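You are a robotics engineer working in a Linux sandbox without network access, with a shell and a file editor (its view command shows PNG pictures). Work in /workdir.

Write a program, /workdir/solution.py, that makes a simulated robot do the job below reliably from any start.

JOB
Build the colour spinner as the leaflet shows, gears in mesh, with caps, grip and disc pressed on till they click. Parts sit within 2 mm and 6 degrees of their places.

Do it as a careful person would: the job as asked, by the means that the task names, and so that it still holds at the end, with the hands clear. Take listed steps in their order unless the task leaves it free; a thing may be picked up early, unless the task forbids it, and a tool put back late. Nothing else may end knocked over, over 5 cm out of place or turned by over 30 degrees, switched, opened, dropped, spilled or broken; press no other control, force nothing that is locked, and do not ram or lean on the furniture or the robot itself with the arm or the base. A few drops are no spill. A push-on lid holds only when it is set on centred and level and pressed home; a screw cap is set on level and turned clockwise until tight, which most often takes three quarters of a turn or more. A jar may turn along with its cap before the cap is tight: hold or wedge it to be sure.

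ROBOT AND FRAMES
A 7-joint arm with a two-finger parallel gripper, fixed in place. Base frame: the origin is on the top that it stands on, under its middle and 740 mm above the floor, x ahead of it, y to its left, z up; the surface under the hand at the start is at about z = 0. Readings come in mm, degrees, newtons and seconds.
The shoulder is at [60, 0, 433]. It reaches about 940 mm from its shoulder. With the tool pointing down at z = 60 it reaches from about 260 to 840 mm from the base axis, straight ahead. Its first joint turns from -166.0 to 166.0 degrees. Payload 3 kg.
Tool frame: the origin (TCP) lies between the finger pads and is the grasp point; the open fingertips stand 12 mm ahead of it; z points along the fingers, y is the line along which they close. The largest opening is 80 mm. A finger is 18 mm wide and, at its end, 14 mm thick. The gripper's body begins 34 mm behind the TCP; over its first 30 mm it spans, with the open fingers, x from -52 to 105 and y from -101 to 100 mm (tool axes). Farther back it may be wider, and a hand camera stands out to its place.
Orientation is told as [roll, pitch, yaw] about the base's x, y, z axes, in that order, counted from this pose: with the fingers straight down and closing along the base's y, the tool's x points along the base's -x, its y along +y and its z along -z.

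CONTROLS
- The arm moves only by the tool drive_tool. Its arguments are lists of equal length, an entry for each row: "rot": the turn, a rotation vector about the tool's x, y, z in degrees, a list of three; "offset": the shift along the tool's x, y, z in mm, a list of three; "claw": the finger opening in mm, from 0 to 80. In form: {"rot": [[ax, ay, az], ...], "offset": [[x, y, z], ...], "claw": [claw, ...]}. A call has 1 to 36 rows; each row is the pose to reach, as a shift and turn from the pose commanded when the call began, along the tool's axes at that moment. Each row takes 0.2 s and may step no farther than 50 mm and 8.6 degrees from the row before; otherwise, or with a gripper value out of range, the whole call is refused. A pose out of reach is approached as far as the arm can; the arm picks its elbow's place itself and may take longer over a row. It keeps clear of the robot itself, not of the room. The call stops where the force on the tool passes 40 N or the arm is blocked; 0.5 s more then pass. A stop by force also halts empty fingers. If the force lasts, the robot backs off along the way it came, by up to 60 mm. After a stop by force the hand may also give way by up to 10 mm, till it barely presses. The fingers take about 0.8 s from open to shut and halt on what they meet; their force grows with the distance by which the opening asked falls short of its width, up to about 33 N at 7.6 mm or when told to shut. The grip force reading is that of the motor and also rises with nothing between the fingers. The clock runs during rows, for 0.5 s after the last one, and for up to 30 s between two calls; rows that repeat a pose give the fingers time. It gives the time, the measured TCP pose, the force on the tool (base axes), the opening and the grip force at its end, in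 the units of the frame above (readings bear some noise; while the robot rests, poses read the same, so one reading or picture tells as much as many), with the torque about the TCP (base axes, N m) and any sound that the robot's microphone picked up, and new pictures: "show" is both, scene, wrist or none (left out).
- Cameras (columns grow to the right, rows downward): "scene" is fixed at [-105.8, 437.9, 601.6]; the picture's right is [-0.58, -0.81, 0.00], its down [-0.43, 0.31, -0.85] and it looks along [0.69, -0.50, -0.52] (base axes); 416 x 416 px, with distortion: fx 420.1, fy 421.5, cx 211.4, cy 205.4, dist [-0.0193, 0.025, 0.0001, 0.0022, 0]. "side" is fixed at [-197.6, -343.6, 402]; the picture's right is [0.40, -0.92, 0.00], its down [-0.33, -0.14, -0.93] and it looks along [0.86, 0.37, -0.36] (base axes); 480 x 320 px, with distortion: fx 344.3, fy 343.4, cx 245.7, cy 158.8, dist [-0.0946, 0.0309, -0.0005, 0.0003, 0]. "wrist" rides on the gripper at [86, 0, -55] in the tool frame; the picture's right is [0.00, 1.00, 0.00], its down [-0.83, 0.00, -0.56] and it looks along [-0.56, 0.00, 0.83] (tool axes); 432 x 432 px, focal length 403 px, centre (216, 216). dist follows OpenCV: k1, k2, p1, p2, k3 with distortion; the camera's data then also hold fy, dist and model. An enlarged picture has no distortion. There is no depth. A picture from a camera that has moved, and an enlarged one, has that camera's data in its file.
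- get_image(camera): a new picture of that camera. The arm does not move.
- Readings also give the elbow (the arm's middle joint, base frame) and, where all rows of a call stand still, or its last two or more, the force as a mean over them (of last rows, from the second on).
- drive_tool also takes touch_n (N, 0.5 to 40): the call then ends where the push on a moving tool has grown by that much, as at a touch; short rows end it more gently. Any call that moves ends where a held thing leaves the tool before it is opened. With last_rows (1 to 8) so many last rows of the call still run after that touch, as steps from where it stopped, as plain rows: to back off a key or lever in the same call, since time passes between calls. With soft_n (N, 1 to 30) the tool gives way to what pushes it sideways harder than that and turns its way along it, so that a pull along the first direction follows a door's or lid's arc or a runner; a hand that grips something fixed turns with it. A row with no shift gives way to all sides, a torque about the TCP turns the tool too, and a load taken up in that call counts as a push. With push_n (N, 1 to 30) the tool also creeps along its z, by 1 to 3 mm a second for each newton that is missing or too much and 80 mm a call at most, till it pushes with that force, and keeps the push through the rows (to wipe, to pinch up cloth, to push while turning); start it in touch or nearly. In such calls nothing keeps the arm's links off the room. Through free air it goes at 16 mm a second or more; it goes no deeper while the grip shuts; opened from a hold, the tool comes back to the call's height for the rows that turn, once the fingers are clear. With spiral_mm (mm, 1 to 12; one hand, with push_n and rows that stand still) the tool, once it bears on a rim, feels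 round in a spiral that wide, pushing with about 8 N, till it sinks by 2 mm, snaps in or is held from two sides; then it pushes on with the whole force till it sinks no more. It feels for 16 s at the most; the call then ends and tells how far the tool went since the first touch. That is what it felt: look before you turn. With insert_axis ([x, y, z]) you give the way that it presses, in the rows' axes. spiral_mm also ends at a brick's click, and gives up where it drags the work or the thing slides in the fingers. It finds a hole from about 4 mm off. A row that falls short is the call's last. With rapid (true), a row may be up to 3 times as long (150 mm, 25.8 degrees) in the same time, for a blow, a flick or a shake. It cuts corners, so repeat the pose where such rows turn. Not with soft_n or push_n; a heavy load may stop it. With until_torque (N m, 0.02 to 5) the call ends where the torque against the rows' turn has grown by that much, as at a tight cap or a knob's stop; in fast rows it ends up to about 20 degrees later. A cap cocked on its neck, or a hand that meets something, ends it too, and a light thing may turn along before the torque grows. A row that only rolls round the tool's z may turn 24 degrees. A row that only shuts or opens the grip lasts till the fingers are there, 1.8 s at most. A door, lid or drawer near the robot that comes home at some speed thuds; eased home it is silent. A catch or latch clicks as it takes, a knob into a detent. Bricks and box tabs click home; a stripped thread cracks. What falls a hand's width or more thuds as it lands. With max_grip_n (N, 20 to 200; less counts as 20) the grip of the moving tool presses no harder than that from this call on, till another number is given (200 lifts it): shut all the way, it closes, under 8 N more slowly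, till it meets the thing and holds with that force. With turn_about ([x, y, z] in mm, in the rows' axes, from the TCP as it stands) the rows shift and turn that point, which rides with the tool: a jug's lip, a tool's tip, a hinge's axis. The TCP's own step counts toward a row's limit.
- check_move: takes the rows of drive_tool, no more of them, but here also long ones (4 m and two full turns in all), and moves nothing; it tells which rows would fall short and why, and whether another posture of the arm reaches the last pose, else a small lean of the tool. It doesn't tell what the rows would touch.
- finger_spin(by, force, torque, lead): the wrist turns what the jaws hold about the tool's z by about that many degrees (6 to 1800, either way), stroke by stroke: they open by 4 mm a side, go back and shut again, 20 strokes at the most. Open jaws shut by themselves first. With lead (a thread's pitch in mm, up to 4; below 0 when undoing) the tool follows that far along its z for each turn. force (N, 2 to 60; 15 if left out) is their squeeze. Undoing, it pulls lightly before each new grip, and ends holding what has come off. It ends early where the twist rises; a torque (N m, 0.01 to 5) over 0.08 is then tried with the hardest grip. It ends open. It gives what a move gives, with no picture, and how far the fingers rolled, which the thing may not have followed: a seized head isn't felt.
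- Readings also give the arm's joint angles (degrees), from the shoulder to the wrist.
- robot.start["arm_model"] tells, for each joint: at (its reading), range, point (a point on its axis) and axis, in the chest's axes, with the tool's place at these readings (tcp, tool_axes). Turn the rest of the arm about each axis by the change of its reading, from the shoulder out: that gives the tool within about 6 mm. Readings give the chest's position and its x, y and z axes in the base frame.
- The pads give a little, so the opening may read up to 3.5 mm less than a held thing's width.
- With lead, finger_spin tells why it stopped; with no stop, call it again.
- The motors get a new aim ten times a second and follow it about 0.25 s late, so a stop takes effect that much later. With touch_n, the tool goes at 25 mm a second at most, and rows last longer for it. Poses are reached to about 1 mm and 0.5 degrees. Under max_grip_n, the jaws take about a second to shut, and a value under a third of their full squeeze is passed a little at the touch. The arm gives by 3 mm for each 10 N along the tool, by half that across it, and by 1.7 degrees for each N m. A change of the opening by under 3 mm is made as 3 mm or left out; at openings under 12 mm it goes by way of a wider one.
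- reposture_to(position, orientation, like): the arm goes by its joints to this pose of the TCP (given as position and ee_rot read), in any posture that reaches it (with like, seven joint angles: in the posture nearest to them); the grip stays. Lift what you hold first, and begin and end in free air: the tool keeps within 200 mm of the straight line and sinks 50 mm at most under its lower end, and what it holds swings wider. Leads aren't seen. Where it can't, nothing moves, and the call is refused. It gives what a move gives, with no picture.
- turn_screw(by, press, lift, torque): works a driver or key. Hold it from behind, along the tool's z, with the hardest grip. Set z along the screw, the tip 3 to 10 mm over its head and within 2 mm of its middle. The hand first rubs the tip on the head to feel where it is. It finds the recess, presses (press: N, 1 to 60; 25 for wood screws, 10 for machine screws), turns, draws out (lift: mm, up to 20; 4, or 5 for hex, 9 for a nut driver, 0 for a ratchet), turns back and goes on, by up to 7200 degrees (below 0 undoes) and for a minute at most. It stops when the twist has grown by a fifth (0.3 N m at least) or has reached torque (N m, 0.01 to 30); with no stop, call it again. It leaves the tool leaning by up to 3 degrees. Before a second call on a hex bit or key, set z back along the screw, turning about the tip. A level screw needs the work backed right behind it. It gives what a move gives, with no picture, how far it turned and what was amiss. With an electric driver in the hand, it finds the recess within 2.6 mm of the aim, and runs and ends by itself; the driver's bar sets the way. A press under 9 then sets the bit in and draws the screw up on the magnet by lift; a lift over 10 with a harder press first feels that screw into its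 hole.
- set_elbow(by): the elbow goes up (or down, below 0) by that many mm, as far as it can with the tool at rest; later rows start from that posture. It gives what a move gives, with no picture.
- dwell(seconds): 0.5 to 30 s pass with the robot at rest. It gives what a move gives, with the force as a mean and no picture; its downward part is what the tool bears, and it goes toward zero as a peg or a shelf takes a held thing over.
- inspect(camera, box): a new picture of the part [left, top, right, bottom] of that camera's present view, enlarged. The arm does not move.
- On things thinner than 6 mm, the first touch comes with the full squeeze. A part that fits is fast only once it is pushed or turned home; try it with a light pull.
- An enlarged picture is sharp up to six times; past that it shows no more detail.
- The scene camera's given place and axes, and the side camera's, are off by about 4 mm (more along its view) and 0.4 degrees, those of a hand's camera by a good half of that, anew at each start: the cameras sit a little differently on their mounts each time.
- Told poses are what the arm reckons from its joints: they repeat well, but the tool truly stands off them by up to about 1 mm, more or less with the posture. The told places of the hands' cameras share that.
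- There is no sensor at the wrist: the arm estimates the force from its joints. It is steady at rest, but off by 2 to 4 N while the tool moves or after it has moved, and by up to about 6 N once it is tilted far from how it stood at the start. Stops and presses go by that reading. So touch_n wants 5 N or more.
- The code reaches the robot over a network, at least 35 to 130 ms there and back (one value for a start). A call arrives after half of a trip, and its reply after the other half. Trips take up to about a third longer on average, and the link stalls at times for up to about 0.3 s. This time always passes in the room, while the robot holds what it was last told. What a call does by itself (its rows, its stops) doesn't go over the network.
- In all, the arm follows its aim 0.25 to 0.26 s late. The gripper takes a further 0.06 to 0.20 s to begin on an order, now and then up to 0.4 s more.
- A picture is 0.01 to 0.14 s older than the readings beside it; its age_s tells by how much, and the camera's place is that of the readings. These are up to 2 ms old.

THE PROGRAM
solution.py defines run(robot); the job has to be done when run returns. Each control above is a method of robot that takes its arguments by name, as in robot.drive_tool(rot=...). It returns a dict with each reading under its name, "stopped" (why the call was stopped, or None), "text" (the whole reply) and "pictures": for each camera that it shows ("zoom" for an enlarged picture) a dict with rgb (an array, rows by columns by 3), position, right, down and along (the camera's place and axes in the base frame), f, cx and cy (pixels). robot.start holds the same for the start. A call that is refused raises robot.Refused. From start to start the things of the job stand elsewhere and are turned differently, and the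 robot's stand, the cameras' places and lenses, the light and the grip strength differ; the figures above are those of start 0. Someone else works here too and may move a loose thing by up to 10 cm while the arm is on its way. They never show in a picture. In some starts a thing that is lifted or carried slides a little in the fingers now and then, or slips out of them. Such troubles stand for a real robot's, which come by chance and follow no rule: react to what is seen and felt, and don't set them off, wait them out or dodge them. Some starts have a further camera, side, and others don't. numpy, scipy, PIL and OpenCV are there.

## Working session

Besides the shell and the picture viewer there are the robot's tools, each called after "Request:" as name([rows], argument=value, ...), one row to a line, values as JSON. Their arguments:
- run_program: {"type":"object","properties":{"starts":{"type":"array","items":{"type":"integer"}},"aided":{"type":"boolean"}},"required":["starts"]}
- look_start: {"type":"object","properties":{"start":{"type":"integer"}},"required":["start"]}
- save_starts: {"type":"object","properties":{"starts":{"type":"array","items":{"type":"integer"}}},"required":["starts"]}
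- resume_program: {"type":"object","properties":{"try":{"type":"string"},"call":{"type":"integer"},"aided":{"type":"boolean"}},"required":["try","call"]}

Start 0 reads:
time: 0.0
position: [510.9, 150.7, 298.1]
ee_rot: [0.0, -0.1, 0.1]
contact_force: [0.0, 0.0, 0.0]
moment: [0.0, 0.0, 0.0]
opening: 80.1
grasp_force: 0.0
joint angles: [18.4, -0.4, 0.1, 141.1, 0.0, 39.3, 18.4]
elbow: [135.9, 25.0, 749.9]
chest position: [-0.1, -0.1, 432.9]
chest axes: [[1.0, 0.0, 0.0], [0.0, 1.0, 0.0], [0.0, 0.0, 1.0]]
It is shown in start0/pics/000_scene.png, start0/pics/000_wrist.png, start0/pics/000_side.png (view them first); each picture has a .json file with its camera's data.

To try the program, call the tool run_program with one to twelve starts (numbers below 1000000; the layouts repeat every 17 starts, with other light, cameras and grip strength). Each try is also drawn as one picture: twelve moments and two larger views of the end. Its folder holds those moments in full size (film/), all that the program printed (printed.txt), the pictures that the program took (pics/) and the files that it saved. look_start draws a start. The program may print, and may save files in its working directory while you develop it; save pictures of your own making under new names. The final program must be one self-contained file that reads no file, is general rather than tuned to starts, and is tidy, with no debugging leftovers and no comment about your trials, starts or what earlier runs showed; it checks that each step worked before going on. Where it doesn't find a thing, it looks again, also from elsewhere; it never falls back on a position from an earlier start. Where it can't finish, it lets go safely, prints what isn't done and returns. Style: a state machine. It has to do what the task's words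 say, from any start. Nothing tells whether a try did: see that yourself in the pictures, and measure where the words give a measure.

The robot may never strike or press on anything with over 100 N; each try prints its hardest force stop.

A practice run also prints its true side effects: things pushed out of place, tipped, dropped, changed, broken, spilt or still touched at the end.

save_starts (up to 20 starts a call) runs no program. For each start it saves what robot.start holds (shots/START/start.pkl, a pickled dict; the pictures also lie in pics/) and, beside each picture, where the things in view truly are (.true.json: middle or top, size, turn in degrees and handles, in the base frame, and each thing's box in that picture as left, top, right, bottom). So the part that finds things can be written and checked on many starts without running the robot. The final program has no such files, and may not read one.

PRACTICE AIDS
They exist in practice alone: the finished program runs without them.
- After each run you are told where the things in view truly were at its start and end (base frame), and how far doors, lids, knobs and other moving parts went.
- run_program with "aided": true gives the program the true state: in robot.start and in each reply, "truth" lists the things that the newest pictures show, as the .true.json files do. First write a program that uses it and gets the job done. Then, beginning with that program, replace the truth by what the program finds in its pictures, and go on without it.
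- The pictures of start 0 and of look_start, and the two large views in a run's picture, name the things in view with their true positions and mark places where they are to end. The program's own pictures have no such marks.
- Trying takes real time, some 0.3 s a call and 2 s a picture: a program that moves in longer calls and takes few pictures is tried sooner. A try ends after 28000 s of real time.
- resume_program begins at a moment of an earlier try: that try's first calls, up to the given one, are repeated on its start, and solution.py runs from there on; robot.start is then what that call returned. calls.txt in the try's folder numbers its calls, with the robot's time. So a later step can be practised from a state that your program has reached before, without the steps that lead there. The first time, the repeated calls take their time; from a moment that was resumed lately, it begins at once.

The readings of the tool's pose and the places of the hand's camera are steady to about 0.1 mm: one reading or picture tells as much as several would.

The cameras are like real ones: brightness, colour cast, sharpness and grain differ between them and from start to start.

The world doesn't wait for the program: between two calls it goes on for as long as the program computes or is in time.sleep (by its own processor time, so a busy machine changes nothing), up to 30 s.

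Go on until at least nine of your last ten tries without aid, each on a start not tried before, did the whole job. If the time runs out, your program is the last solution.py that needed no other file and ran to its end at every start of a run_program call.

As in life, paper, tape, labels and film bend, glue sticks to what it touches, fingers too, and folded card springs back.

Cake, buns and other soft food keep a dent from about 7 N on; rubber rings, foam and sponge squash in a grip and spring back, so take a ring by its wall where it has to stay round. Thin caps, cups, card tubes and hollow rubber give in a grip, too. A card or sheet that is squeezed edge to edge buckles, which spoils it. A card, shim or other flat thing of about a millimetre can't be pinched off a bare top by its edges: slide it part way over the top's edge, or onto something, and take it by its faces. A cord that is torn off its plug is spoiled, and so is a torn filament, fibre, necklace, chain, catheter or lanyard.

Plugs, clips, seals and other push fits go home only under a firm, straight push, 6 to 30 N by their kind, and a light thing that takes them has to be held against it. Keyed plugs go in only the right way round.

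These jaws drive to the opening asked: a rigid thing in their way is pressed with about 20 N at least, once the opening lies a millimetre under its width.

```bash
cd /workdir; ls -laR . | head -50; cat start0/pics/*.json; nproc; python3 -c "import cv2, scipy, numpy; print(cv2.__version__, scipy.__version__, numpy.__version__)"
```

```text
.:
total 16
drwxr-xr-x  4 agent agent 4096 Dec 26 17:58 .
drwxr-xr-x 22 root  root  4096 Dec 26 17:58 ..
drwxr-xr-x  2 agent agent 4096 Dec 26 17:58 pics
drwxr-xr-x  3 agent agent 4096 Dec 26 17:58 start0

./pics:
total 8
drwxr-xr-x 2 agent agent 4096 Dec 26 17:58 .
drwxr-xr-x 4 agent agent 4096 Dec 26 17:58 ..

./start0:
total 12
drwxr-xr-x 3 agent agent 4096 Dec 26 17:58 .
drwxr-xr-x 4 agent agent 4096 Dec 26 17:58 ..
drwxr-xr-x 2 agent agent 4096 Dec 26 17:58 pics

./start0/pics:
total 728
drwxr-xr-x 2 agent agent   4096 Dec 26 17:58 .
drwxr-xr-x 3 agent agent   4096 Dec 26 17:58 ..
-rw-r--r-- 1 agent agent    273 Jan  1  1970 000_scene.json
-rw-r--r-- 1 agent agent 259479 Jan  1  1970 000_scene.png
-rw-r--r-- 1 agent agent    276 Jan  1  1970 000_side.json
-rw-r--r-- 1 agent agent 195071 Jan  1  1970 000_side.png
-rw-r--r-- 1 agent agent    194 Jan  1  1970 000_wrist.json
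-rw-r--r-- 1 agent agent 263635 Jan  1  1970 000_wrist.png
{"position": [-105.8, 437.9, 601.6], "right": [-0.5821, -0.8131, 0.0], "down": [-0.4265, 0.3053, -0.8514], "along": [0.6923, -0.4956, -0.5245], "f": 420.1, "cx": 211.4, "cy": 205.4, "fy": 421.5, "dist": [-0.0193, 0.025, 0.0001, 0.0022, 0], "model": "radial", "age_s": 0.07}{"position": [-197.6, -343.6, 402.0], "right": [0.3964, -0.9181, 0.0], "down": [-0.3332, -0.1439, -0.9318], "along": [0.8555, 0.3694, -0.3629], "f": 344.3, "cx": 245.7, "cy": 158.8, "fy": 343.4, "dist": [-0.0946, 0.0309, -0.0005, 0.0003, 0], "model": "radial", "age_s": 0.082}{"position": [425.0, 150.2, 352.4], "right": [-0.0012, 1.0, -0.0013], "down": [0.8265, 0.0016, 0.5628], "along": [0.5628, -0.0004, -0.8265], "f": 402.7, "cx": 216.0, "cy": 216.0, "age_s": 0.024}2
4.12.0 1.16.1 2.3.5
```

View /workdir/start0/pics/000_scene.png

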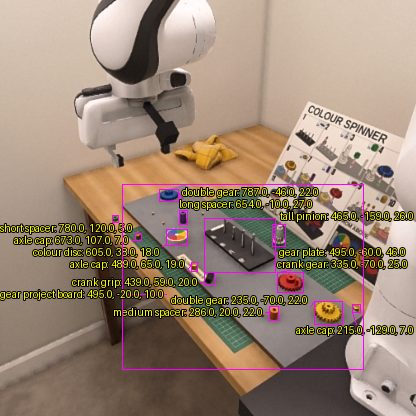

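View /workdir/start0/pics/000_wrist.png

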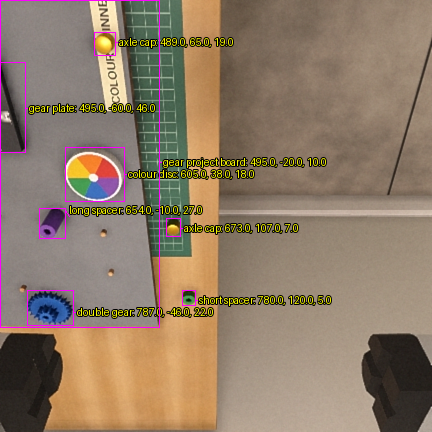

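View /workdir/start0/pics/000_side.png

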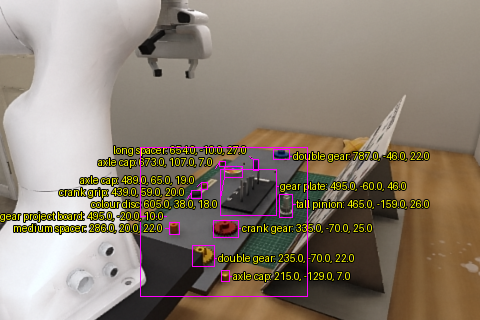

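Request:
save_starts(starts=[0,1,2,3,4,5,6,7,8,9,10,11,12,13,14,15,16])

```text
shots/0: start.pkl, pics/000_scene.true.json, pics/000_wrist.true.json, pics/000_side.true.json
shots/1: start.pkl, pics/000_scene.true.json, pics/000_wrist.true.json, pics/000_side.true.json
shots/2: start.pkl, pics/000_scene.true.json, pics/000_wrist.true.json, pics/000_side.true.json
shots/3: start.pkl, pics/000_scene.true.json, pics/000_wrist.true.json, pics/000_side.true.json
shots/4: start.pkl, pics/000_scene.true.json, pics/000_wrist.true.json, pics/000_side.true.json
shots/5: start.pkl, pics/000_scene.true.json, pics/000_wrist.true.json, pics/000_side.true.json
shots/6: start.pkl, pics/000_scene.true.json, pics/000_wrist.true.json, pics/000_side.true.json
shots/7: start.pkl, pics/000_scene.true.json, pics/000_wrist.true.json, pics/000_side.true.json
shots/8: start.pkl, pics/000_scene.true.json, pics/000_wrist.true.json, pics/000_side.true.json
shots/9: start.pkl, pics/000_scene.true.json, pics/000_wrist.true.json, pics/000_side.true.json
shots/10: start.pkl, pics/000_scene.true.json, pics/000_wrist.true.json, pics/000_side.true.json
shots/11: start.pkl, pics/000_scene.true.json, pics/000_wrist.true.json, pics/000_side.true.json
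shots/12: start.pkl, pics/000_scene.true.json, pics/000_wrist.true.json, pics/000_side.true.json
shots/13: start.pkl, pics/000_scene.true.json, pics/000_wrist.true.json, pics/000_side.true.json
shots/14: start.pkl, pics/000_scene.true.json, pics/000_wrist.true.json, pics/000_side.true.json
shots/15: start.pkl, pics/000_scene.true.json, pics/000_wrist.true.json, pics/000_side.true.json
shots/16: start.pkl, pics/000_scene.true.json, pics/000_wrist.true.json, pics/000_side.true.json
```

```bash
cd /workdir; ls -R shots | head -40; cat shots/0/pics/*scene*.true.json; pip list 2>/dev/null
```

```text
shots:
0
1
10
11
12
13
14
15
16
2
3
4
5
6
7
8
9

shots/0:
pics
start.pkl

shots/0/pics:
000_scene.json
000_scene.png
000_scene.true.json
000_side.json
000_side.png
000_side.true.json
000_wrist.json
000_wrist.png
000_wrist.true.json

shots/1:
pics
start.pkl

shots/1/pics:
000_scene.json
{"time_s": 0.0, "things": [{"name": "gear plate", "centre": [495.0, -60.0, 46.0], "size": [170.0, 76.0, 67.0], "yaw": -180.0, "tilt": 0, "foot_top_z": [12.0, 79.0], "box": [204, 218, 275, 272]}, {"name": "tall pinion", "centre": [465.0, -159.0, 26.0], "size": [30.0, 30.0, 51.0], "yaw": 89.0, "tilt": 0, "foot_top_z": [0.0, 51.0], "box": [272, 224, 285, 246]}, {"name": "short spacer", "centre": [780.0, 120.0, 5.0], "size": [16.0, 16.0, 10.0], "yaw": 114.0, "tilt": 0, "foot_top_z": [0.0, 10.0], "box": [112, 215, 118, 222]}, {"name": "medium spacer", "centre": [286.0, 20.0, 22.0], "size": [16.0, 16.0, 20.0], "yaw": -90.0, "tilt": 0, "foot_top_z": [12.0, 32.0], "box": [269, 306, 278, 320]}, {"name": "long spacer", "centre": [654.0, -10.0, 27.0], "size": [16.0, 16.0, 30.0], "yaw": -87.0, "tilt": 0, "foot_top_z": [12.0, 42.0], "box": [179, 210, 187, 224]}, {"name": "double gear", "centre": [787.0, -46.0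, 22.0], "size": [51.0, 51.0, 19.0], "yaw": 115.0, "tilt": 0, "foot_top_z": [12.0, 31.0], "box": [159, 189, 178, 201]}, {"name": "double gear", "centre": [235.0, -70.0, 22.0], "size": [51.0, 51.0, 19.0], "yaw": -180.0, "tilt": 0, "foot_top_z": [12.0, 31.0], "box": [314, 301, 342, 324]}, {"name": "crank gear", "centre": [335.0, -70.0, 25.0], "size": [51.0, 51.0, 25.0], "yaw": -180.0, "tilt": 0, "foot_top_z": [12.0, 37.0], "box": [277, 272, 303, 292]}, {"name": "axle cap", "centre": [673.0, 107.0, 7.0], "size": [14.0, 14.0, 13.0], "yaw": 12.0, "tilt": 0, "foot_top_z": [0.0, 13.0], "box": [135, 233, 141, 240]}, {"name": "axle cap", "centre": [489.0, 65.0, 19.0], "size": [14.0, 14.0, 13.0], "yaw": -26.0, "tilt": 0, "foot_top_z": [12.0, 25.0], "box": [191, 262, 197, 271]}, {"name": "axle cap", "centre": [215.0, -129.0, 7.0], "size": [14.0, 14.0, 13.0], "yaw": -85.0, "tilt": 0, "foot_top_z": [0.0, 13.0], "box": [352, 304, 360, 312]}, {"name": "crank grip", "centre": [439.0, 59.0, 20.0], "size": [15.0, 15.0, 24.0], "yaw": -178.0, "tilt": 90, "foot_top_z": [12.0, 27.0], "box": [204, 272, 214, 284]}, {"name": "colour disc", "centre": [605.0, 38.0, 18.0], "size": [52.0, 52.0, 11.0], "yaw": 180.0, "tilt": 0, "foot_top_z": [12.0, 23.0], "box": [166, 229, 187, 245]}, {"name": "gear project board", "centre": [495.0, -20.0, 10.0], "size": [660.0, 200.0, 19.0], "yaw": 180.0, "tilt": 0, "foot_top_z": [0.0, 19.0], "box": [122, 184, 363, 369]}]}
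```

```bash
cd /workdir; cat > tools_show.py <<'E'
import json,glob,pickle,sys
for s in range(17):
    th={}
    for f in sorted(glob.glob(f'shots/{s}/pics/*.true.json')):
        for t in json.load(open(f))['things']:
            th[(t['name'],tuple(t['centre']))]=t
    st=pickle.load(open(f'shots/{s}/start.pkl','rb'))
    print('---',s,list(st['pictures']),st['position'],st['ee_rot'])
    for k,t in sorted(th.items()):
        print('  ',t['name'],t['centre'],t['size'],t['yaw'],t['tilt'],t['foot_top_z'], {k:v for k,v in t.items() if k not in('name','centre','size','yaw','tilt','foot_top_z','box')} or '')
E
python3 tools_show.py; python3 -c "
import pickle
st=pickle.load(open('shots/0/start.pkl','rb'))
for k,v in st.items():
    if k!='pictures': print(k,v)
print({k:v for k,v in st['pictures']['scene'].items() if k!='rgb'})
"
```

```text
--- 0 ['scene', 'wrist', 'side'] [510.9, 150.7, 298.1] [0.0, -0.1, 0.1]
   axle cap [215.0, -129.0, 7.0] [14.0, 14.0, 13.0] -85.0 0 [0.0, 13.0] 
   axle cap [489.0, 65.0, 19.0] [14.0, 14.0, 13.0] -26.0 0 [12.0, 25.0] 
   axle cap [673.0, 107.0, 7.0] [14.0, 14.0, 13.0] 12.0 0 [0.0, 13.0] 
   colour disc [605.0, 38.0, 18.0] [52.0, 52.0, 11.0] 180.0 0 [12.0, 23.0] 
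   crank gear [335.0, -70.0, 25.0] [51.0, 51.0, 25.0] -180.0 0 [12.0, 37.0] 
   crank grip [439.0, 59.0, 20.0] [15.0, 15.0, 24.0] -178.0 90 [12.0, 27.0] 
   double gear [235.0, -70.0, 22.0] [51.0, 51.0, 19.0] -180.0 0 [12.0, 31.0] 
   double gear [787.0, -46.0, 22.0] [51.0, 51.0, 19.0] 115.0 0 [12.0, 31.0] 
   gear plate [495.0, -60.0, 46.0] [170.0, 76.0, 67.0] -180.0 0 [12.0, 79.0] 
   gear project board [495.0, -20.0, 10.0] [660.0, 200.0, 19.0] 180.0 0 [0.0, 19.0] 
   long spacer [654.0, -10.0, 27.0] [16.0, 16.0, 30.0] -87.0 0 [12.0, 42.0] 
   medium spacer [286.0, 20.0, 22.0] [16.0, 16.0, 20.0] -90.0 0 [12.0, 32.0] 
   short spacer [780.0, 120.0, 5.0] [16.0, 16.0, 10.0] 114.0 0 [0.0, 10.0] 
   tall pinion [465.0, -159.0, 26.0] [30.0, 30.0, 51.0] 89.0 0 [0.0, 51.0] 
--- 1 ['scene', 'wrist', 'side'] [66.9, -501.3, 267.9] [0.0, 0.0, 0.0]
   axle cap [210.0, -101.0, 19.0] [14.0, 14.0, 13.0] 178.0 0 [12.0, 25.0] 
   axle cap [214.0, -478.0, 7.0] [14.0, 14.0, 13.0] -174.0 0 [0.0, 13.0] 
   axle cap [583.0, -425.0, 7.0] [14.0, 14.0, 13.0] -48.0 0 [0.0, 13.0] 
   colour disc [455.0, -401.0, 18.0] [52.0, 52.0, 11.0] 135.0 0 [12.0, 23.0] 
   colour spinner leaflet [28.0, -511.0, 133.0] [420.0, 193.0, 265.0] 129.0 0 [0.0, 265.0] 
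   crank gear [187.0, -286.0, 25.0] [51.0, 51.0, 25.0] 135.0 0 [12.0, 37.0] 
   crank grip [329.0, -523.0, 8.0] [15.0, 15.0, 24.0] 15.0 90 [0.0, 15.0] 
   double gear [117.0, -216.0, 22.0] [51.0, 51.0, 19.0] 135.0 0 [12.0, 31.0] 
   double gear [494.0, -535.0, 22.0] [51.0, 51.0, 19.0] 32.0 0 [12.0, 31.0] 
   gear plate [308.0, -393.0, 46.0] [170.0, 76.0, 67.0] 135.0 0 [12.0, 79.0] 
   gear project board [336.0, -364.0, 10.0] [660.0, 200.0, 19.0] 135.0 0 [0.0, 19.0] 
   long spacer [542.0, -463.0, 27.0] [16.0, 16.0, 30.0] -125.0 0 [12.0, 42.0] 
   medium spacer [205.0, -188.0, 22.0] [16.0, 16.0, 20.0] -157.0 0 [12.0, 32.0] 
   mug [-304.0, -495.0, 48.0] [116.0, 78.0, 95.0] -175.0 0 [0.0, 95.0] {'handles': [[-358.0, -500.0, 56.0]]}
   short spacer [617.0, -460.0, 5.0] [16.0, 16.0, 10.0] -30.0 0 [0.0, 10.0] 
   tall pinion [327.0, -580.0, 11.0] [30.0, 30.0, 51.0] -55.0 102 [-13.0, 34.0] 
--- 2 ['scene', 'wrist', 'side'] [91.2, 397.4, 257.7] [0.1, 0.0, 0.0]
   axle cap [139.0, 226.0, 19.0] [14.0, 14.0, 13.0] 140.0 0 [12.0, 25.0] 
   axle cap [337.0, 428.0, 19.0] [14.0, 14.0, 13.0] -171.0 0 [12.0, 25.0] 
   axle cap [435.0, 592.0, 7.0] [14.0, 14.0, 13.0] 40.0 0 [0.0, 13.0] 
   colour disc [401.0, 455.0, 18.0] [52.0, 52.0, 11.0] -135.0 0 [12.0, 23.0] 
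   crank gear [287.0, 82.0, 19.0] [51.0, 51.0, 25.0] -147.0 14 [-1.0, 38.0] 
   crank grip [307.0, 239.0, 19.0] [15.0, 15.0, 24.0] -32.0 90 [10.0, 28.0] 
   double gear [216.0, 117.0, 22.0] [51.0, 51.0, 19.0] -135.0 0 [12.0, 31.0] 
   double gear [528.0, 475.0, 22.0] [51.0, 51.0, 19.0] 56.0 0 [12.0, 31.0] 
   gear plate [392.0, 308.0, 46.0] [170.0, 76.0, 67.0] -135.0 0 [12.0, 79.0] 
   gear project board [364.0, 336.0, 10.0] [660.0, 200.0, 19.0] -135.0 0 [0.0, 19.0] 
   long spacer [472.0, 627.0, 15.0] [16.0, 16.0, 30.0] 14.0 0 [0.0, 30.0] 
   medium spacer [213.0, 196.0, 22.0] [16.0, 16.0, 20.0] -68.0 0 [12.0, 32.0] 
   short spacer [453.0, 544.0, 17.0] [16.0, 16.0, 10.0] 32.0 0 [12.0, 22.0] 
   tall pinion [494.0, 378.0, 38.0] [30.0, 30.0, 51.0] -132.0 0 [12.0, 63.0] 
--- 3 ['scene', 'wrist', 'side'] [203.0, -440.4, 330.8] [0.0, 0.0, 0.0]
   axle cap [186.0, -365.0, 7.0] [14.0, 14.0, 13.0] -43.0 0 [0.0, 13.0] 
   axle cap [262.0, -24.0, 7.0] [14.0, 14.0, 13.0] 170.0 0 [0.0, 13.0] 
   axle cap [660.0, -436.0, 7.0] [14.0, 14.0, 13.0] -21.0 0 [0.0, 13.0] 
   colour disc [490.0, -366.0, 18.0] [52.0, 52.0, 11.0] 135.0 0 [12.0, 23.0] 
   colour spinner leaflet [216.0, -604.0, 133.0] [420.0, 193.0, 265.0] 135.0 0 [0.0, 265.0] 
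   crank gear [106.0, -252.0, 13.0] [51.0, 51.0, 25.0] 109.0 0 [0.0, 25.0] 
   crank grip [259.0, -289.0, 20.0] [15.0, 15.0, 24.0] -99.0 90 [12.0, 27.0] 
   double gear [152.0, -180.0, 22.0] [51.0, 51.0, 19.0] 135.0 0 [12.0, 31.0] 
   double gear [545.0, -561.0, 22.0] [51.0, 51.0, 19.0] -173.0 0 [12.0, 31.0] 
   gear plate [343.0, -357.0, 46.0] [170.0, 76.0, 67.0] 135.0 0 [12.0, 79.0] 
   gear project board [371.0, -329.0, 10.0] [660.0, 200.0, 19.0] 135.0 0 [0.0, 19.0] 
   long spacer [509.0, -472.0, 27.0] [16.0, 16.0, 30.0] 61.0 0 [12.0, 42.0] 
   medium spacer [194.0, -227.0, 22.0] [16.0, 16.0, 20.0] 90.0 0 [12.0, 32.0] 
   short spacer [607.0, -439.0, 17.0] [16.0, 16.0, 10.0] -96.0 0 [12.0, 22.0] 
   tall pinion [409.0, -265.0, 38.0] [30.0, 30.0, 51.0] 50.0 0 [12.0, 63.0] 
--- 4 ['scene', 'wrist', 'side'] [425.5, 159.6, 306.9] [-0.1, 0.1, 0.0]
   axle cap [101.0, 231.0, 7.0] [14.0, 14.0, 13.0] -135.0 90 [-3.0, 17.0] 
   axle cap [492.0, 567.0, 19.0] [14.0, 14.0, 13.0] 69.0 0 [12.0, 25.0] 
   axle cap [513.0, 401.0, 19.0] [14.0, 14.0, 13.0] 50.0 0 [12.0, 25.0] 
   colour disc [399.0, 455.0, 18.0] [52.0, 52.0, 11.0] -135.0 0 [12.0, 23.0] 
   colour spinner leaflet [599.0, 108.0, 133.0] [420.0, 193.0, 265.0] -138.0 0 [0.0, 265.0] 
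   crank gear [287.0, 144.0, 25.0] [51.0, 51.0, 25.0] 36.0 0 [12.0, 37.0] 
   crank grip [544.0, 309.0, 8.0] [15.0, 15.0, 24.0] 162.0 90 [0.0, 15.0] 
   double gear [212.0, 118.0, 22.0] [51.0, 51.0, 19.0] -135.0 0 [12.0, 31.0] 
   double gear [542.0, 497.0, 22.0] [51.0, 51.0, 19.0] -107.0 0 [12.0, 31.0] 
   gear plate [390.0, 308.0, 46.0] [170.0, 76.0, 67.0] -135.0 0 [12.0, 79.0] 
   gear project board [362.0, 336.0, 10.0] [660.0, 200.0, 19.0] -135.0 0 [0.0, 19.0] 
   long spacer [458.0, 549.0, 27.0] [16.0, 16.0, 30.0] -92.0 0 [12.0, 42.0] 
   medium spacer [217.0, 193.0, 22.0] [16.0, 16.0, 20.0] -38.0 0 [12.0, 32.0] 
   short spacer [479.0, 442.0, 17.0] [16.0, 16.0, 10.0] 138.0 0 [12.0, 22.0] 
   tall pinion [307.0, 368.0, 38.0] [30.0, 30.0, 51.0] 89.0 0 [12.0, 63.0] 
--- 5 ['scene', 'wrist', 'side'] [423.6, -236.6, 360.6] [-0.1, 0.0, 0.2]
   axle cap [212.0, 65.0, 19.0] [14.0, 14.0, 13.0] 92.0 0 [12.0, 25.0] 
   axle cap [553.0, 55.0, 19.0] [14.0, 14.0, 13.0] 30.0 0 [12.0, 25.0] 
   axle cap [660.0, 41.0, 19.0] [14.0, 14.0, 13.0] -165.0 0 [12.0, 25.0] 
   colour disc [605.0, 38.0, 18.0] [52.0, 52.0, 11.0] -180.0 0 [12.0, 23.0] 
   colour spinner leaflet [531.0, -337.0, 133.0] [420.0, 193.0, 265.0] -172.0 0 [0.0, 265.0] 
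   crank gear [326.0, -113.0, 25.0] [51.0, 51.0, 25.0] 130.0 0 [12.0, 37.0] 
   crank grip [385.0, -9.0, 20.0] [15.0, 15.0, 24.0] 95.0 90 [12.0, 27.0] 
   double gear [235.0, -70.0, 22.0] [51.0, 51.0, 19.0] -180.0 0 [12.0, 31.0] 
   double gear [729.0, -10.0, 22.0] [51.0, 51.0, 19.0] 157.0 0 [12.0, 31.0] 
   gear plate [495.0, -60.0, 46.0] [170.0, 76.0, 67.0] -180.0 0 [12.0, 79.0] 
   gear project board [495.0, -20.0, 10.0] [660.0, 200.0, 19.0] -180.0 0 [0.0, 19.0] 
   long spacer [695.0, 105.0, 15.0] [16.0, 16.0, 30.0] 75.0 0 [0.0, 30.0] 
   medium spacer [270.0, 0.0, 22.0] [16.0, 16.0, 20.0] -52.0 0 [12.0, 32.0] 
   short spacer [740.0, 115.0, 5.0] [16.0, 16.0, 10.0] -105.0 0 [0.0, 10.0] 
   tall pinion [646.0, -142.0, 26.0] [30.0, 30.0, 51.0] 55.0 0 [0.0, 51.0] 
--- 6 ['scene', 'wrist', 'side'] [457.4, -80.6, 343.4] [0.0, 0.0, 0.1]
   axle cap [249.0, 2.0, 19.0] [14.0, 14.0, 13.0] 46.0 0 [12.0, 25.0] 
   axle cap [380.0, 6.0, 19.0] [14.0, 14.0, 13.0] 6.0 0 [12.0, 25.0] 
   axle cap [657.0, 111.0, 7.0] [14.0, 14.0, 13.0] -106.0 0 [0.0, 13.0] 
   colour disc [605.0, 38.0, 18.0] [52.0, 52.0, 11.0] -180.0 0 [12.0, 23.0] 
   colour spinner leaflet [598.0, -344.0, 133.0] [420.0, 193.0, 265.0] -178.0 0 [0.0, 265.0] 
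   crank gear [288.0, -162.0, 13.0] [51.0, 51.0, 25.0] 41.0 0 [0.0, 25.0] 
   crank grip [466.0, 58.0, 20.0] [15.0, 15.0, 24.0] -82.0 90 [12.0, 27.0] 
   double gear [235.0, -70.0, 22.0] [51.0, 51.0, 19.0] -180.0 0 [12.0, 31.0] 
   double gear [782.0, -45.0, 22.0] [51.0, 51.0, 19.0] 138.0 0 [12.0, 31.0] 
   gear plate [495.0, -60.0, 46.0] [170.0, 76.0, 67.0] -180.0 0 [12.0, 79.0] 
   gear project board [495.0, -20.0, 10.0] [660.0, 200.0, 19.0] -180.0 0 [0.0, 19.0] 
   long spacer [668.0, 74.0, 27.0] [16.0, 16.0, 30.0] 113.0 0 [12.0, 42.0] 
   medium spacer [308.0, -17.0, 22.0] [16.0, 16.0, 20.0] -64.0 0 [12.0, 32.0] 
   short spacer [712.0, 117.0, 5.0] [16.0, 16.0, 10.0] -158.0 0 [0.0, 10.0] 
   tall pinion [631.0, -100.0, 38.0] [30.0, 30.0, 51.0] 59.0 0 [12.0, 63.0] 
--- 7 ['scene', 'wrist', 'side'] [398.9, 276.7, 283.5] [0.1, -0.1, -0.1]
   axle cap [198.0, 132.0, 19.0] [14.0, 14.0, 13.0] -150.0 0 [12.0, 25.0] 
   axle cap [420.0, 135.0, 7.0] [14.0, 14.0, 13.0] 84.0 0 [0.0, 13.0] 
   axle cap [532.0, 443.0, 19.0] [14.0, 14.0, 13.0] -70.0 0 [12.0, 25.0] 
   colour disc [436.0, 419.0, 18.0] [52.0, 52.0, 11.0] -135.0 0 [12.0, 23.0] 
   colour spinner leaflet [692.0, 127.0, 133.0] [420.0, 193.0, 265.0] -145.0 0 [0.0, 265.0] 
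   crank gear [346.0, 115.0, 25.0] [51.0, 51.0, 25.0] -19.0 0 [12.0, 37.0] 
   crank grip [247.0, 245.0, 20.0] [15.0, 15.0, 24.0] 174.0 90 [12.0, 27.0] 
   double gear [251.0, 81.0, 22.0] [51.0, 51.0, 19.0] -135.0 0 [12.0, 31.0] 
   double gear [608.0, 508.0, 22.0] [51.0, 51.0, 19.0] 172.0 0 [12.0, 31.0] 
   gear plate [428.0, 272.0, 46.0] [170.0, 76.0, 67.0] -135.0 0 [12.0, 79.0] 
   gear project board [400.0, 301.0, 10.0] [660.0, 200.0, 19.0] -135.0 0 [0.0, 19.0] 
   long spacer [481.0, 552.0, 15.0] [16.0, 16.0, 30.0] 65.0 0 [0.0, 30.0] 
   medium spacer [251.0, 176.0, 22.0] [16.0, 16.0, 20.0] 167.0 0 [12.0, 32.0] 
   short spacer [523.0, 579.0, 5.0] [16.0, 16.0, 10.0] 145.0 0 [0.0, 10.0] 
   tall pinion [605.0, 312.0, 26.0] [30.0, 30.0, 51.0] -168.0 0 [0.0, 51.0] 
--- 8 ['scene', 'wrist', 'side'] [385.2, -308.7, 307.4] [0.1, 0.1, -0.2]
   axle cap [229.0, -136.0, 7.0] [14.0, 14.0, 13.0] 106.0 0 [0.0, 13.0] 
   axle cap [444.0, 37.0, 19.0] [14.0, 14.0, 13.0] -30.0 0 [12.0, 25.0] 
   axle cap [774.0, 54.0, 19.0] [14.0, 14.0, 13.0] 104.0 0 [12.0, 25.0] 
   colour disc [605.0, 38.0, 18.0] [52.0, 52.0, 11.0] -180.0 0 [12.0, 23.0] 
   colour spinner leaflet [506.0, -351.0, 133.0] [420.0, 193.0, 265.0] 169.0 0 [0.0, 265.0] 
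   crank gear [301.0, -157.0, 13.0] [51.0, 51.0, 25.0] 162.0 0 [0.0, 25.0] 
   crank grip [633.0, -150.0, 8.0] [15.0, 15.0, 24.0] -31.0 90 [0.0, 15.0] 
   double gear [235.0, -70.0, 22.0] [51.0, 51.0, 19.0] -180.0 0 [12.0, 31.0] 
   double gear [728.0, -36.0, 22.0] [51.0, 51.0, 19.0] -105.0 0 [12.0, 31.0] 
   gear plate [495.0, -60.0, 46.0] [170.0, 76.0, 67.0] -180.0 0 [12.0, 79.0] 
   gear project board [495.0, -20.0, 10.0] [660.0, 200.0, 19.0] -180.0 0 [0.0, 19.0] 
   long spacer [679.0, 108.0, 15.0] [16.0, 16.0, 30.0] 14.0 0 [0.0, 30.0] 
   medium spacer [305.0, 7.0, 22.0] [16.0, 16.0, 20.0] 81.0 0 [12.0, 32.0] 
   mug [135.0, -565.0, 48.0] [116.0, 78.0, 95.0] -130.0 0 [0.0, 95.0] {'handles': [[101.0, -606.0, 56.0]]}
   short spacer [770.0, 113.0, 5.0] [16.0, 16.0, 10.0] -19.0 0 [0.0, 10.0] 
   tall pinion [624.0, -62.0, 38.0] [30.0, 30.0, 51.0] 74.0 0 [12.0, 63.0] 
--- 9 ['scene', 'wrist', 'side'] [339.2, 346.9, 277.6] [0.0, 0.0, 0.0]
   axle cap [231.0, 62.0, 19.0] [14.0, 14.0, 13.0] 159.0 0 [12.0, 25.0] 
   axle cap [340.0, 428.0, 19.0] [14.0, 14.0, 13.0] -43.0 0 [12.0, 25.0] 
   axle cap [462.0, 619.0, 7.0] [14.0, 14.0, 13.0] 65.0 0 [0.0, 13.0] 
   colour disc [401.0, 455.0, 18.0] [52.0, 52.0, 11.0] -135.0 0 [12.0, 23.0] 
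   colour spinner leaflet [639.0, 191.0, 133.0] [420.0, 193.0, 265.0] -131.0 0 [0.0, 265.0] 
   crank gear [320.0, 87.0, 13.0] [51.0, 51.0, 25.0] -134.0 0 [0.0, 25.0] 
   crank grip [229.0, 307.0, 20.0] [15.0, 15.0, 24.0] -69.0 90 [12.0, 27.0] 
   double gear [216.0, 117.0, 22.0] [51.0, 51.0, 19.0] -135.0 0 [12.0, 31.0] 
   double gear [563.0, 458.0, 22.0] [51.0, 51.0, 19.0] 77.0 0 [12.0, 31.0] 
   gear plate [392.0, 308.0, 46.0] [170.0, 76.0, 67.0] -135.0 0 [12.0, 79.0] 
   gear project board [364.0, 336.0, 10.0] [660.0, 200.0, 19.0] -135.0 0 [0.0, 19.0] 
   long spacer [532.0, 533.0, 27.0] [16.0, 16.0, 30.0] 175.0 0 [12.0, 42.0] 
   medium spacer [207.0, 244.0, 22.0] [16.0, 16.0, 20.0] -140.0 0 [12.0, 32.0] 
   short spacer [380.0, 526.0, 5.0] [16.0, 16.0, 10.0] 40.0 0 [0.0, 10.0] 
   tall pinion [522.0, 369.0, 38.0] [30.0, 30.0, 51.0] -77.0 0 [12.0, 63.0] 
--- 10 ['scene', 'wrist', 'side'] [441.9, 129.5, 337.3] [0.0, 0.0, 0.0]
   axle cap [244.0, 56.0, 7.0] [14.0, 14.0, 13.0] 29.0 0 [0.0, 13.0] 
   axle cap [653.0, -109.0, 19.0] [14.0, 14.0, 13.0] -139.0 0 [12.0, 25.0] 
   axle cap [702.0, -54.0, 19.0] [14.0, 14.0, 13.0] 56.0 0 [12.0, 25.0] 
   colour disc [605.0, -12.0, 18.0] [52.0, 52.0, 11.0] -180.0 0 [12.0, 23.0] 
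   crank gear [253.0, -206.0, 13.0] [51.0, 51.0, 25.0] -112.0 0 [0.0, 25.0] 
   crank grip [489.0, 13.0, 20.0] [15.0, 15.0, 24.0] 132.0 90 [12.0, 27.0] 
   double gear [235.0, -120.0, 22.0] [51.0, 51.0, 19.0] -180.0 0 [12.0, 31.0] 
   double gear [755.0, -120.0, 22.0] [51.0, 51.0, 19.0] -180.0 0 [12.0, 31.0] 
   gear plate [495.0, -110.0, 46.0] [170.0, 76.0, 67.0] -180.0 0 [12.0, 79.0] 
   gear project board [495.0, -70.0, 10.0] [660.0, 200.0, 19.0] -180.0 0 [0.0, 19.0] 
   long spacer [767.0, -10.0, 27.0] [16.0, 16.0, 30.0] 44.0 0 [12.0, 42.0] 
   medium spacer [273.0, -20.0, 22.0] [16.0, 16.0, 20.0] -166.0 0 [12.0, 32.0] 
   short spacer [690.0, 8.0, 17.0] [16.0, 16.0, 10.0] -167.0 0 [12.0, 22.0] 
   tall pinion [628.0, -235.0, 11.0] [30.0, 30.0, 51.0] 177.0 102 [-13.0, 34.0] 
--- 11 ['scene', 'wrist', 'side'] [468.6, -292.0, 291.0] [0.0, 0.0, 0.0]
   axle cap [192.0, -104.0, 19.0] [14.0, 14.0, 13.0] -171.0 0 [12.0, 25.0] 
   axle cap [259.0, -256.0, 19.0] [14.0, 14.0, 13.0] -152.0 0 [12.0, 25.0] 
   axle cap [652.0, -457.0, 7.0] [14.0, 14.0, 13.0] 53.0 0 [0.0, 13.0] 
   colour disc [490.0, -366.0, 18.0] [52.0, 52.0, 11.0] 135.0 0 [12.0, 23.0] 
   colour spinner leaflet [240.0, -619.0, 133.0] [420.0, 193.0, 265.0] 147.0 0 [0.0, 265.0] 
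   crank gear [161.0, -271.0, 22.0] [51.0, 51.0, 25.0] 49.0 25 [-1.0, 45.0] 
   crank grip [374.0, -255.0, 19.0] [15.0, 15.0, 24.0] -69.0 90 [10.0, 28.0] 
   double gear [152.0, -180.0, 22.0] [51.0, 51.0, 19.0] 135.0 0 [12.0, 31.0] 
   double gear [577.0, -543.0, 22.0] [51.0, 51.0, 19.0] 136.0 0 [12.0, 31.0] 
   gear plate [343.0, -357.0, 46.0] [170.0, 76.0, 67.0] 135.0 0 [12.0, 79.0] 
   gear project board [371.0, -329.0, 10.0] [660.0, 200.0, 19.0] 135.0 0 [0.0, 19.0] 
   long spacer [491.0, -467.0, 27.0] [16.0, 16.0, 30.0] 51.0 0 [12.0, 42.0] 
   medium spacer [247.0, -214.0, 22.0] [16.0, 16.0, 20.0] 6.0 0 [12.0, 32.0] 
   short spacer [578.0, -428.0, 17.0] [16.0, 16.0, 10.0] -18.0 0 [12.0, 22.0] 
   tall pinion [333.0, -223.0, 38.0] [30.0, 30.0, 51.0] -35.0 0 [12.0, 63.0] 
--- 12 ['scene', 'wrist', 'side'] [444.7, 50.9, 337.7] [0.0, 0.0, 0.0]
   axle cap [231.0, 74.0, 19.0] [14.0, 14.0, 13.0] -151.0 0 [12.0, 25.0] 
   axle cap [382.0, -77.0, 19.0] [14.0, 14.0, 13.0] 69.0 0 [12.0, 25.0] 
   axle cap [698.0, 111.0, 7.0] [14.0, 14.0, 13.0] 121.0 0 [0.0, 13.0] 
   colour disc [605.0, 38.0, 18.0] [52.0, 52.0, 11.0] -180.0 0 [12.0, 23.0] 
   crank gear [271.0, -161.0, 13.0] [51.0, 51.0, 25.0] 97.0 0 [0.0, 25.0] 
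   crank grip [493.0, 46.0, 20.0] [15.0, 15.0, 24.0] -79.0 90 [12.0, 27.0] 
   double gear [235.0, -70.0, 22.0] [51.0, 51.0, 19.0] -180.0 0 [12.0, 31.0] 
   double gear [760.0, -26.0, 22.0] [51.0, 51.0, 19.0] -43.0 0 [12.0, 31.0] 
   gear plate [495.0, -60.0, 46.0] [170.0, 76.0, 67.0] -180.0 0 [12.0, 79.0] 
   gear project board [495.0, -20.0, 10.0] [660.0, 200.0, 19.0] -180.0 0 [0.0, 19.0] 
   long spacer [662.0, 50.0, 27.0] [16.0, 16.0, 30.0] -66.0 0 [12.0, 42.0] 
   medium spacer [280.0, 23.0, 22.0] [16.0, 16.0, 20.0] 12.0 0 [12.0, 32.0] 
   short spacer [651.0, 111.0, 5.0] [16.0, 16.0, 10.0] 141.0 0 [0.0, 10.0] 
   tall pinion [620.0, -148.0, 26.0] [30.0, 30.0, 51.0] -42.0 0 [0.0, 51.0] 
--- 13 ['scene', 'wrist', 'side'] [405.0, 332.3, 282.8] [0.0, 0.0, 0.0]
   axle cap [230.0, 9.0, 19.0] [14.0, 14.0, 13.0] -33.0 0 [12.0, 25.0] 
   axle cap [368.0, -83.0, 19.0] [14.0, 14.0, 13.0] -95.0 0 [12.0, 25.0] 
   axle cap [715.0, 9.0, 19.0] [14.0, 14.0, 13.0] -103.0 0 [12.0, 25.0] 
   colour disc [605.0, 38.0, 18.0] [52.0, 52.0, 11.0] -180.0 0 [12.0, 23.0] 
   crank gear [333.0, -27.0, 25.0] [51.0, 51.0, 25.0] -19.0 0 [12.0, 37.0] 
   crank grip [364.0, -139.0, 7.0] [15.0, 15.0, 24.0] -78.0 90 [-2.0, 16.0] 
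   double gear [235.0, -70.0, 22.0] [51.0, 51.0, 19.0] -180.0 0 [12.0, 31.0] 
   double gear [787.0, -24.0, 22.0] [51.0, 51.0, 19.0] 18.0 0 [12.0, 31.0] 
   gear plate [495.0, -60.0, 46.0] [170.0, 76.0, 67.0] -180.0 0 [12.0, 79.0] 
   long spacer [699.0, 79.0, 27.0] [16.0, 16.0, 30.0] 100.0 0 [12.0, 42.0] 
   medium spacer [300.0, 35.0, 22.0] [16.0, 16.0, 20.0] -180.0 0 [12.0, 32.0] 
   short spacer [751.0, 36.0, 17.0] [16.0, 16.0, 10.0] 87.0 0 [12.0, 22.0] 
   tall pinion [634.0, -142.0, 26.0] [30.0, 30.0, 51.0] -138.0 0 [0.0, 51.0] 
--- 14 ['scene', 'wrist', 'side'] [10.6, -507.0, 305.3] [0.1, 0.0, 0.0]
   axle cap [173.0, -175.0, 19.0] [14.0, 14.0, 13.0] -117.0 0 [12.0, 25.0] 
   axle cap [233.0, -272.0, 19.0] [14.0, 14.0, 13.0] -62.0 0 [12.0, 25.0] 
   axle cap [575.0, -423.0, 7.0] [14.0, 14.0, 13.0] -98.0 0 [0.0, 13.0] 
   colour disc [455.0, -401.0, 18.0] [52.0, 52.0, 11.0] 135.0 0 [12.0, 23.0] 
   colour spinner leaflet [143.0, -612.0, 133.0] [420.0, 193.0, 265.0] 134.0 0 [0.0, 265.0] 
   crank gear [87.0, -323.0, 13.0] [51.0, 51.0, 25.0] 54.0 0 [0.0, 25.0] 
   crank grip [374.0, -279.0, 20.0] [15.0, 15.0, 24.0] -152.0 90 [12.0, 27.0] 
   double gear [117.0, -216.0, 22.0] [51.0, 51.0, 19.0] 135.0 0 [12.0, 31.0] 
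   double gear [471.0, -560.0, 22.0] [51.0, 51.0, 19.0] 61.0 0 [12.0, 31.0] 
   gear plate [308.0, -393.0, 46.0] [170.0, 76.0, 67.0] 135.0 0 [12.0, 79.0] 
   long spacer [518.0, -388.0, 15.0] [16.0, 16.0, 30.0] 101.0 0 [0.0, 30.0] 
   medium spacer [203.0, -237.0, 22.0] [16.0, 16.0, 20.0] 55.0 0 [12.0, 32.0] 
   mug [-304.0, -495.0, 48.0] [116.0, 78.0, 95.0] -175.0 0 [0.0, 95.0] {'handles': [[-358.0, -500.0, 56.0]]}
stopped None
text time: 0.0
position: [510.9, 150.7, 298.1]
ee_rot: [0.0, -0.1, 0.1]
contact_force: [0.0, 0.0, 0.0]
moment: [0.0, 0.0, 0.0]
opening: 80.1
grasp_force: 0.0
joint angles: [18.4, -0.4, 0.1, 141.1, 0.0, 39.3, 18.4]
elbow: [135.9, 25.0, 749.9]
chest position: [-0.1, -0.1, 432.9]
chest axes: [[1.0, 0.0, 0.0], [0.0, 1.0, 0.0], [0.0, 0.0, 1.0]]
time 0.0
position [510.9, 150.7, 298.1]
ee_rot [0.0, -0.1, 0.1]
contact_force [0.0, 0.0, 0.0]
moment [0.0, 0.0, 0.0]
opening 80.1
grasp_force 0.0
joint angles [18.4, -0.4, 0.1, 141.1, 0.0, 39.3, 18.4]
elbow [135.9, 25.0, 749.9]
chest position [-0.1, -0.1, 432.9]
chest axes [[1.0, 0.0, 0.0], [0.0, 1.0, 0.0], [0.0, 0.0, 1.0]]
arm_model {'at': [18.39, -0.43, 0.1, 141.1, -0.01, 39.26, 18.44], 'range': [[-164.0, 164.0], [-99.0, 99.0], [-164.0, 164.0], [6.0, 174.0], [-164.0, 164.0], [-33.0, 179.0], [-209.0, 119.0]], 'point': [[60.0, 0.0, 0.0], [60.0, 0.0, 0.0], [57.7, -0.8, 316.0], [136.0, 25.4, 316.6], [427.3, 122.8, 71.9], [427.3, 122.8, 71.9], [510.9, 150.8, -35.0]], 'axis': [[0.0, 0.0, 1.0], [-0.3155, 0.9489, 0.0], [-0.0071, -0.0024, 1.0], [-0.3172, 0.9484, 0.0], [0.601, 0.201, -0.7735], [-0.3173, 0.9483, -0.0001], [0.0011, 0.0002, -1.0]], 'slides': [False, False, False, False, False, False, False], 'tcp': [511.0, 150.8, -135.0], 'tool_axes': [[-1.0, -0.0011, -0.0011], [-0.0011, 1.0, 0.0002], [0.0011, 0.0002, -1.0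]]}
{'position': array([-105.8,  437.9,  601.6]), 'right': array([-0.5821, -0.8131,  0.    ]), 'down': array([-0.4265,  0.3053, -0.8514]), 'along': array([ 0.6923, -0.4956, -0.5245]), 'f': 420.1, 'cx': 211.4, 'cy': 205.4, 'fy': 421.5, 'dist': array([-0.0193,  0.025 ,  0.0001,  0.0022,  0.    ]), 'model': 'radial', 'age_s': 0.07}Traceback (most recent call last):
  File "/workdir/tools_show.py", line 10, in <module>
    print('  ',t['name'],t['centre'],t['size'],t['yaw'],t['tilt'],t['foot_top_z'], {k:v for k,v in t.items() if k not in('name','centre','size','yaw','tilt','foot_top_z','box')} or '')
                                     ~^^^^^^^^
KeyError: 'size'
```

```bash
cd /workdir; python3 -c "
import pickle,numpy as np,cv2
ims=[pickle.load(open(f'shots/{s}/start.pkl','rb'))['pictures']['scene']['rgb'] for s in range(17)]
print([i.shape for i in ims])
ims=[cv2.resize(i,(416,416)) for i in ims]
ims.append(ims[0]*0)
for k in range(2):
  g=np.vstack([np.hstack(ims[k*9+r*3:k*9+r*3+3]) for r in range(3)])
  cv2.imwrite(f'pics/scenes{k}.png',g[...,::-1])
"
```

```text
[(416, 416, 3), (416, 416, 3), (416, 416, 3), (416, 416, 3), (416, 416, 3), (416, 416, 3), (416, 416, 3), (416, 416, 3), (416, 416, 3), (416, 416, 3), (416, 416, 3), (416, 416, 3), (416, 416, 3), (416, 416, 3), (416, 416, 3), (416, 416, 3), (416, 416, 3)]
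```

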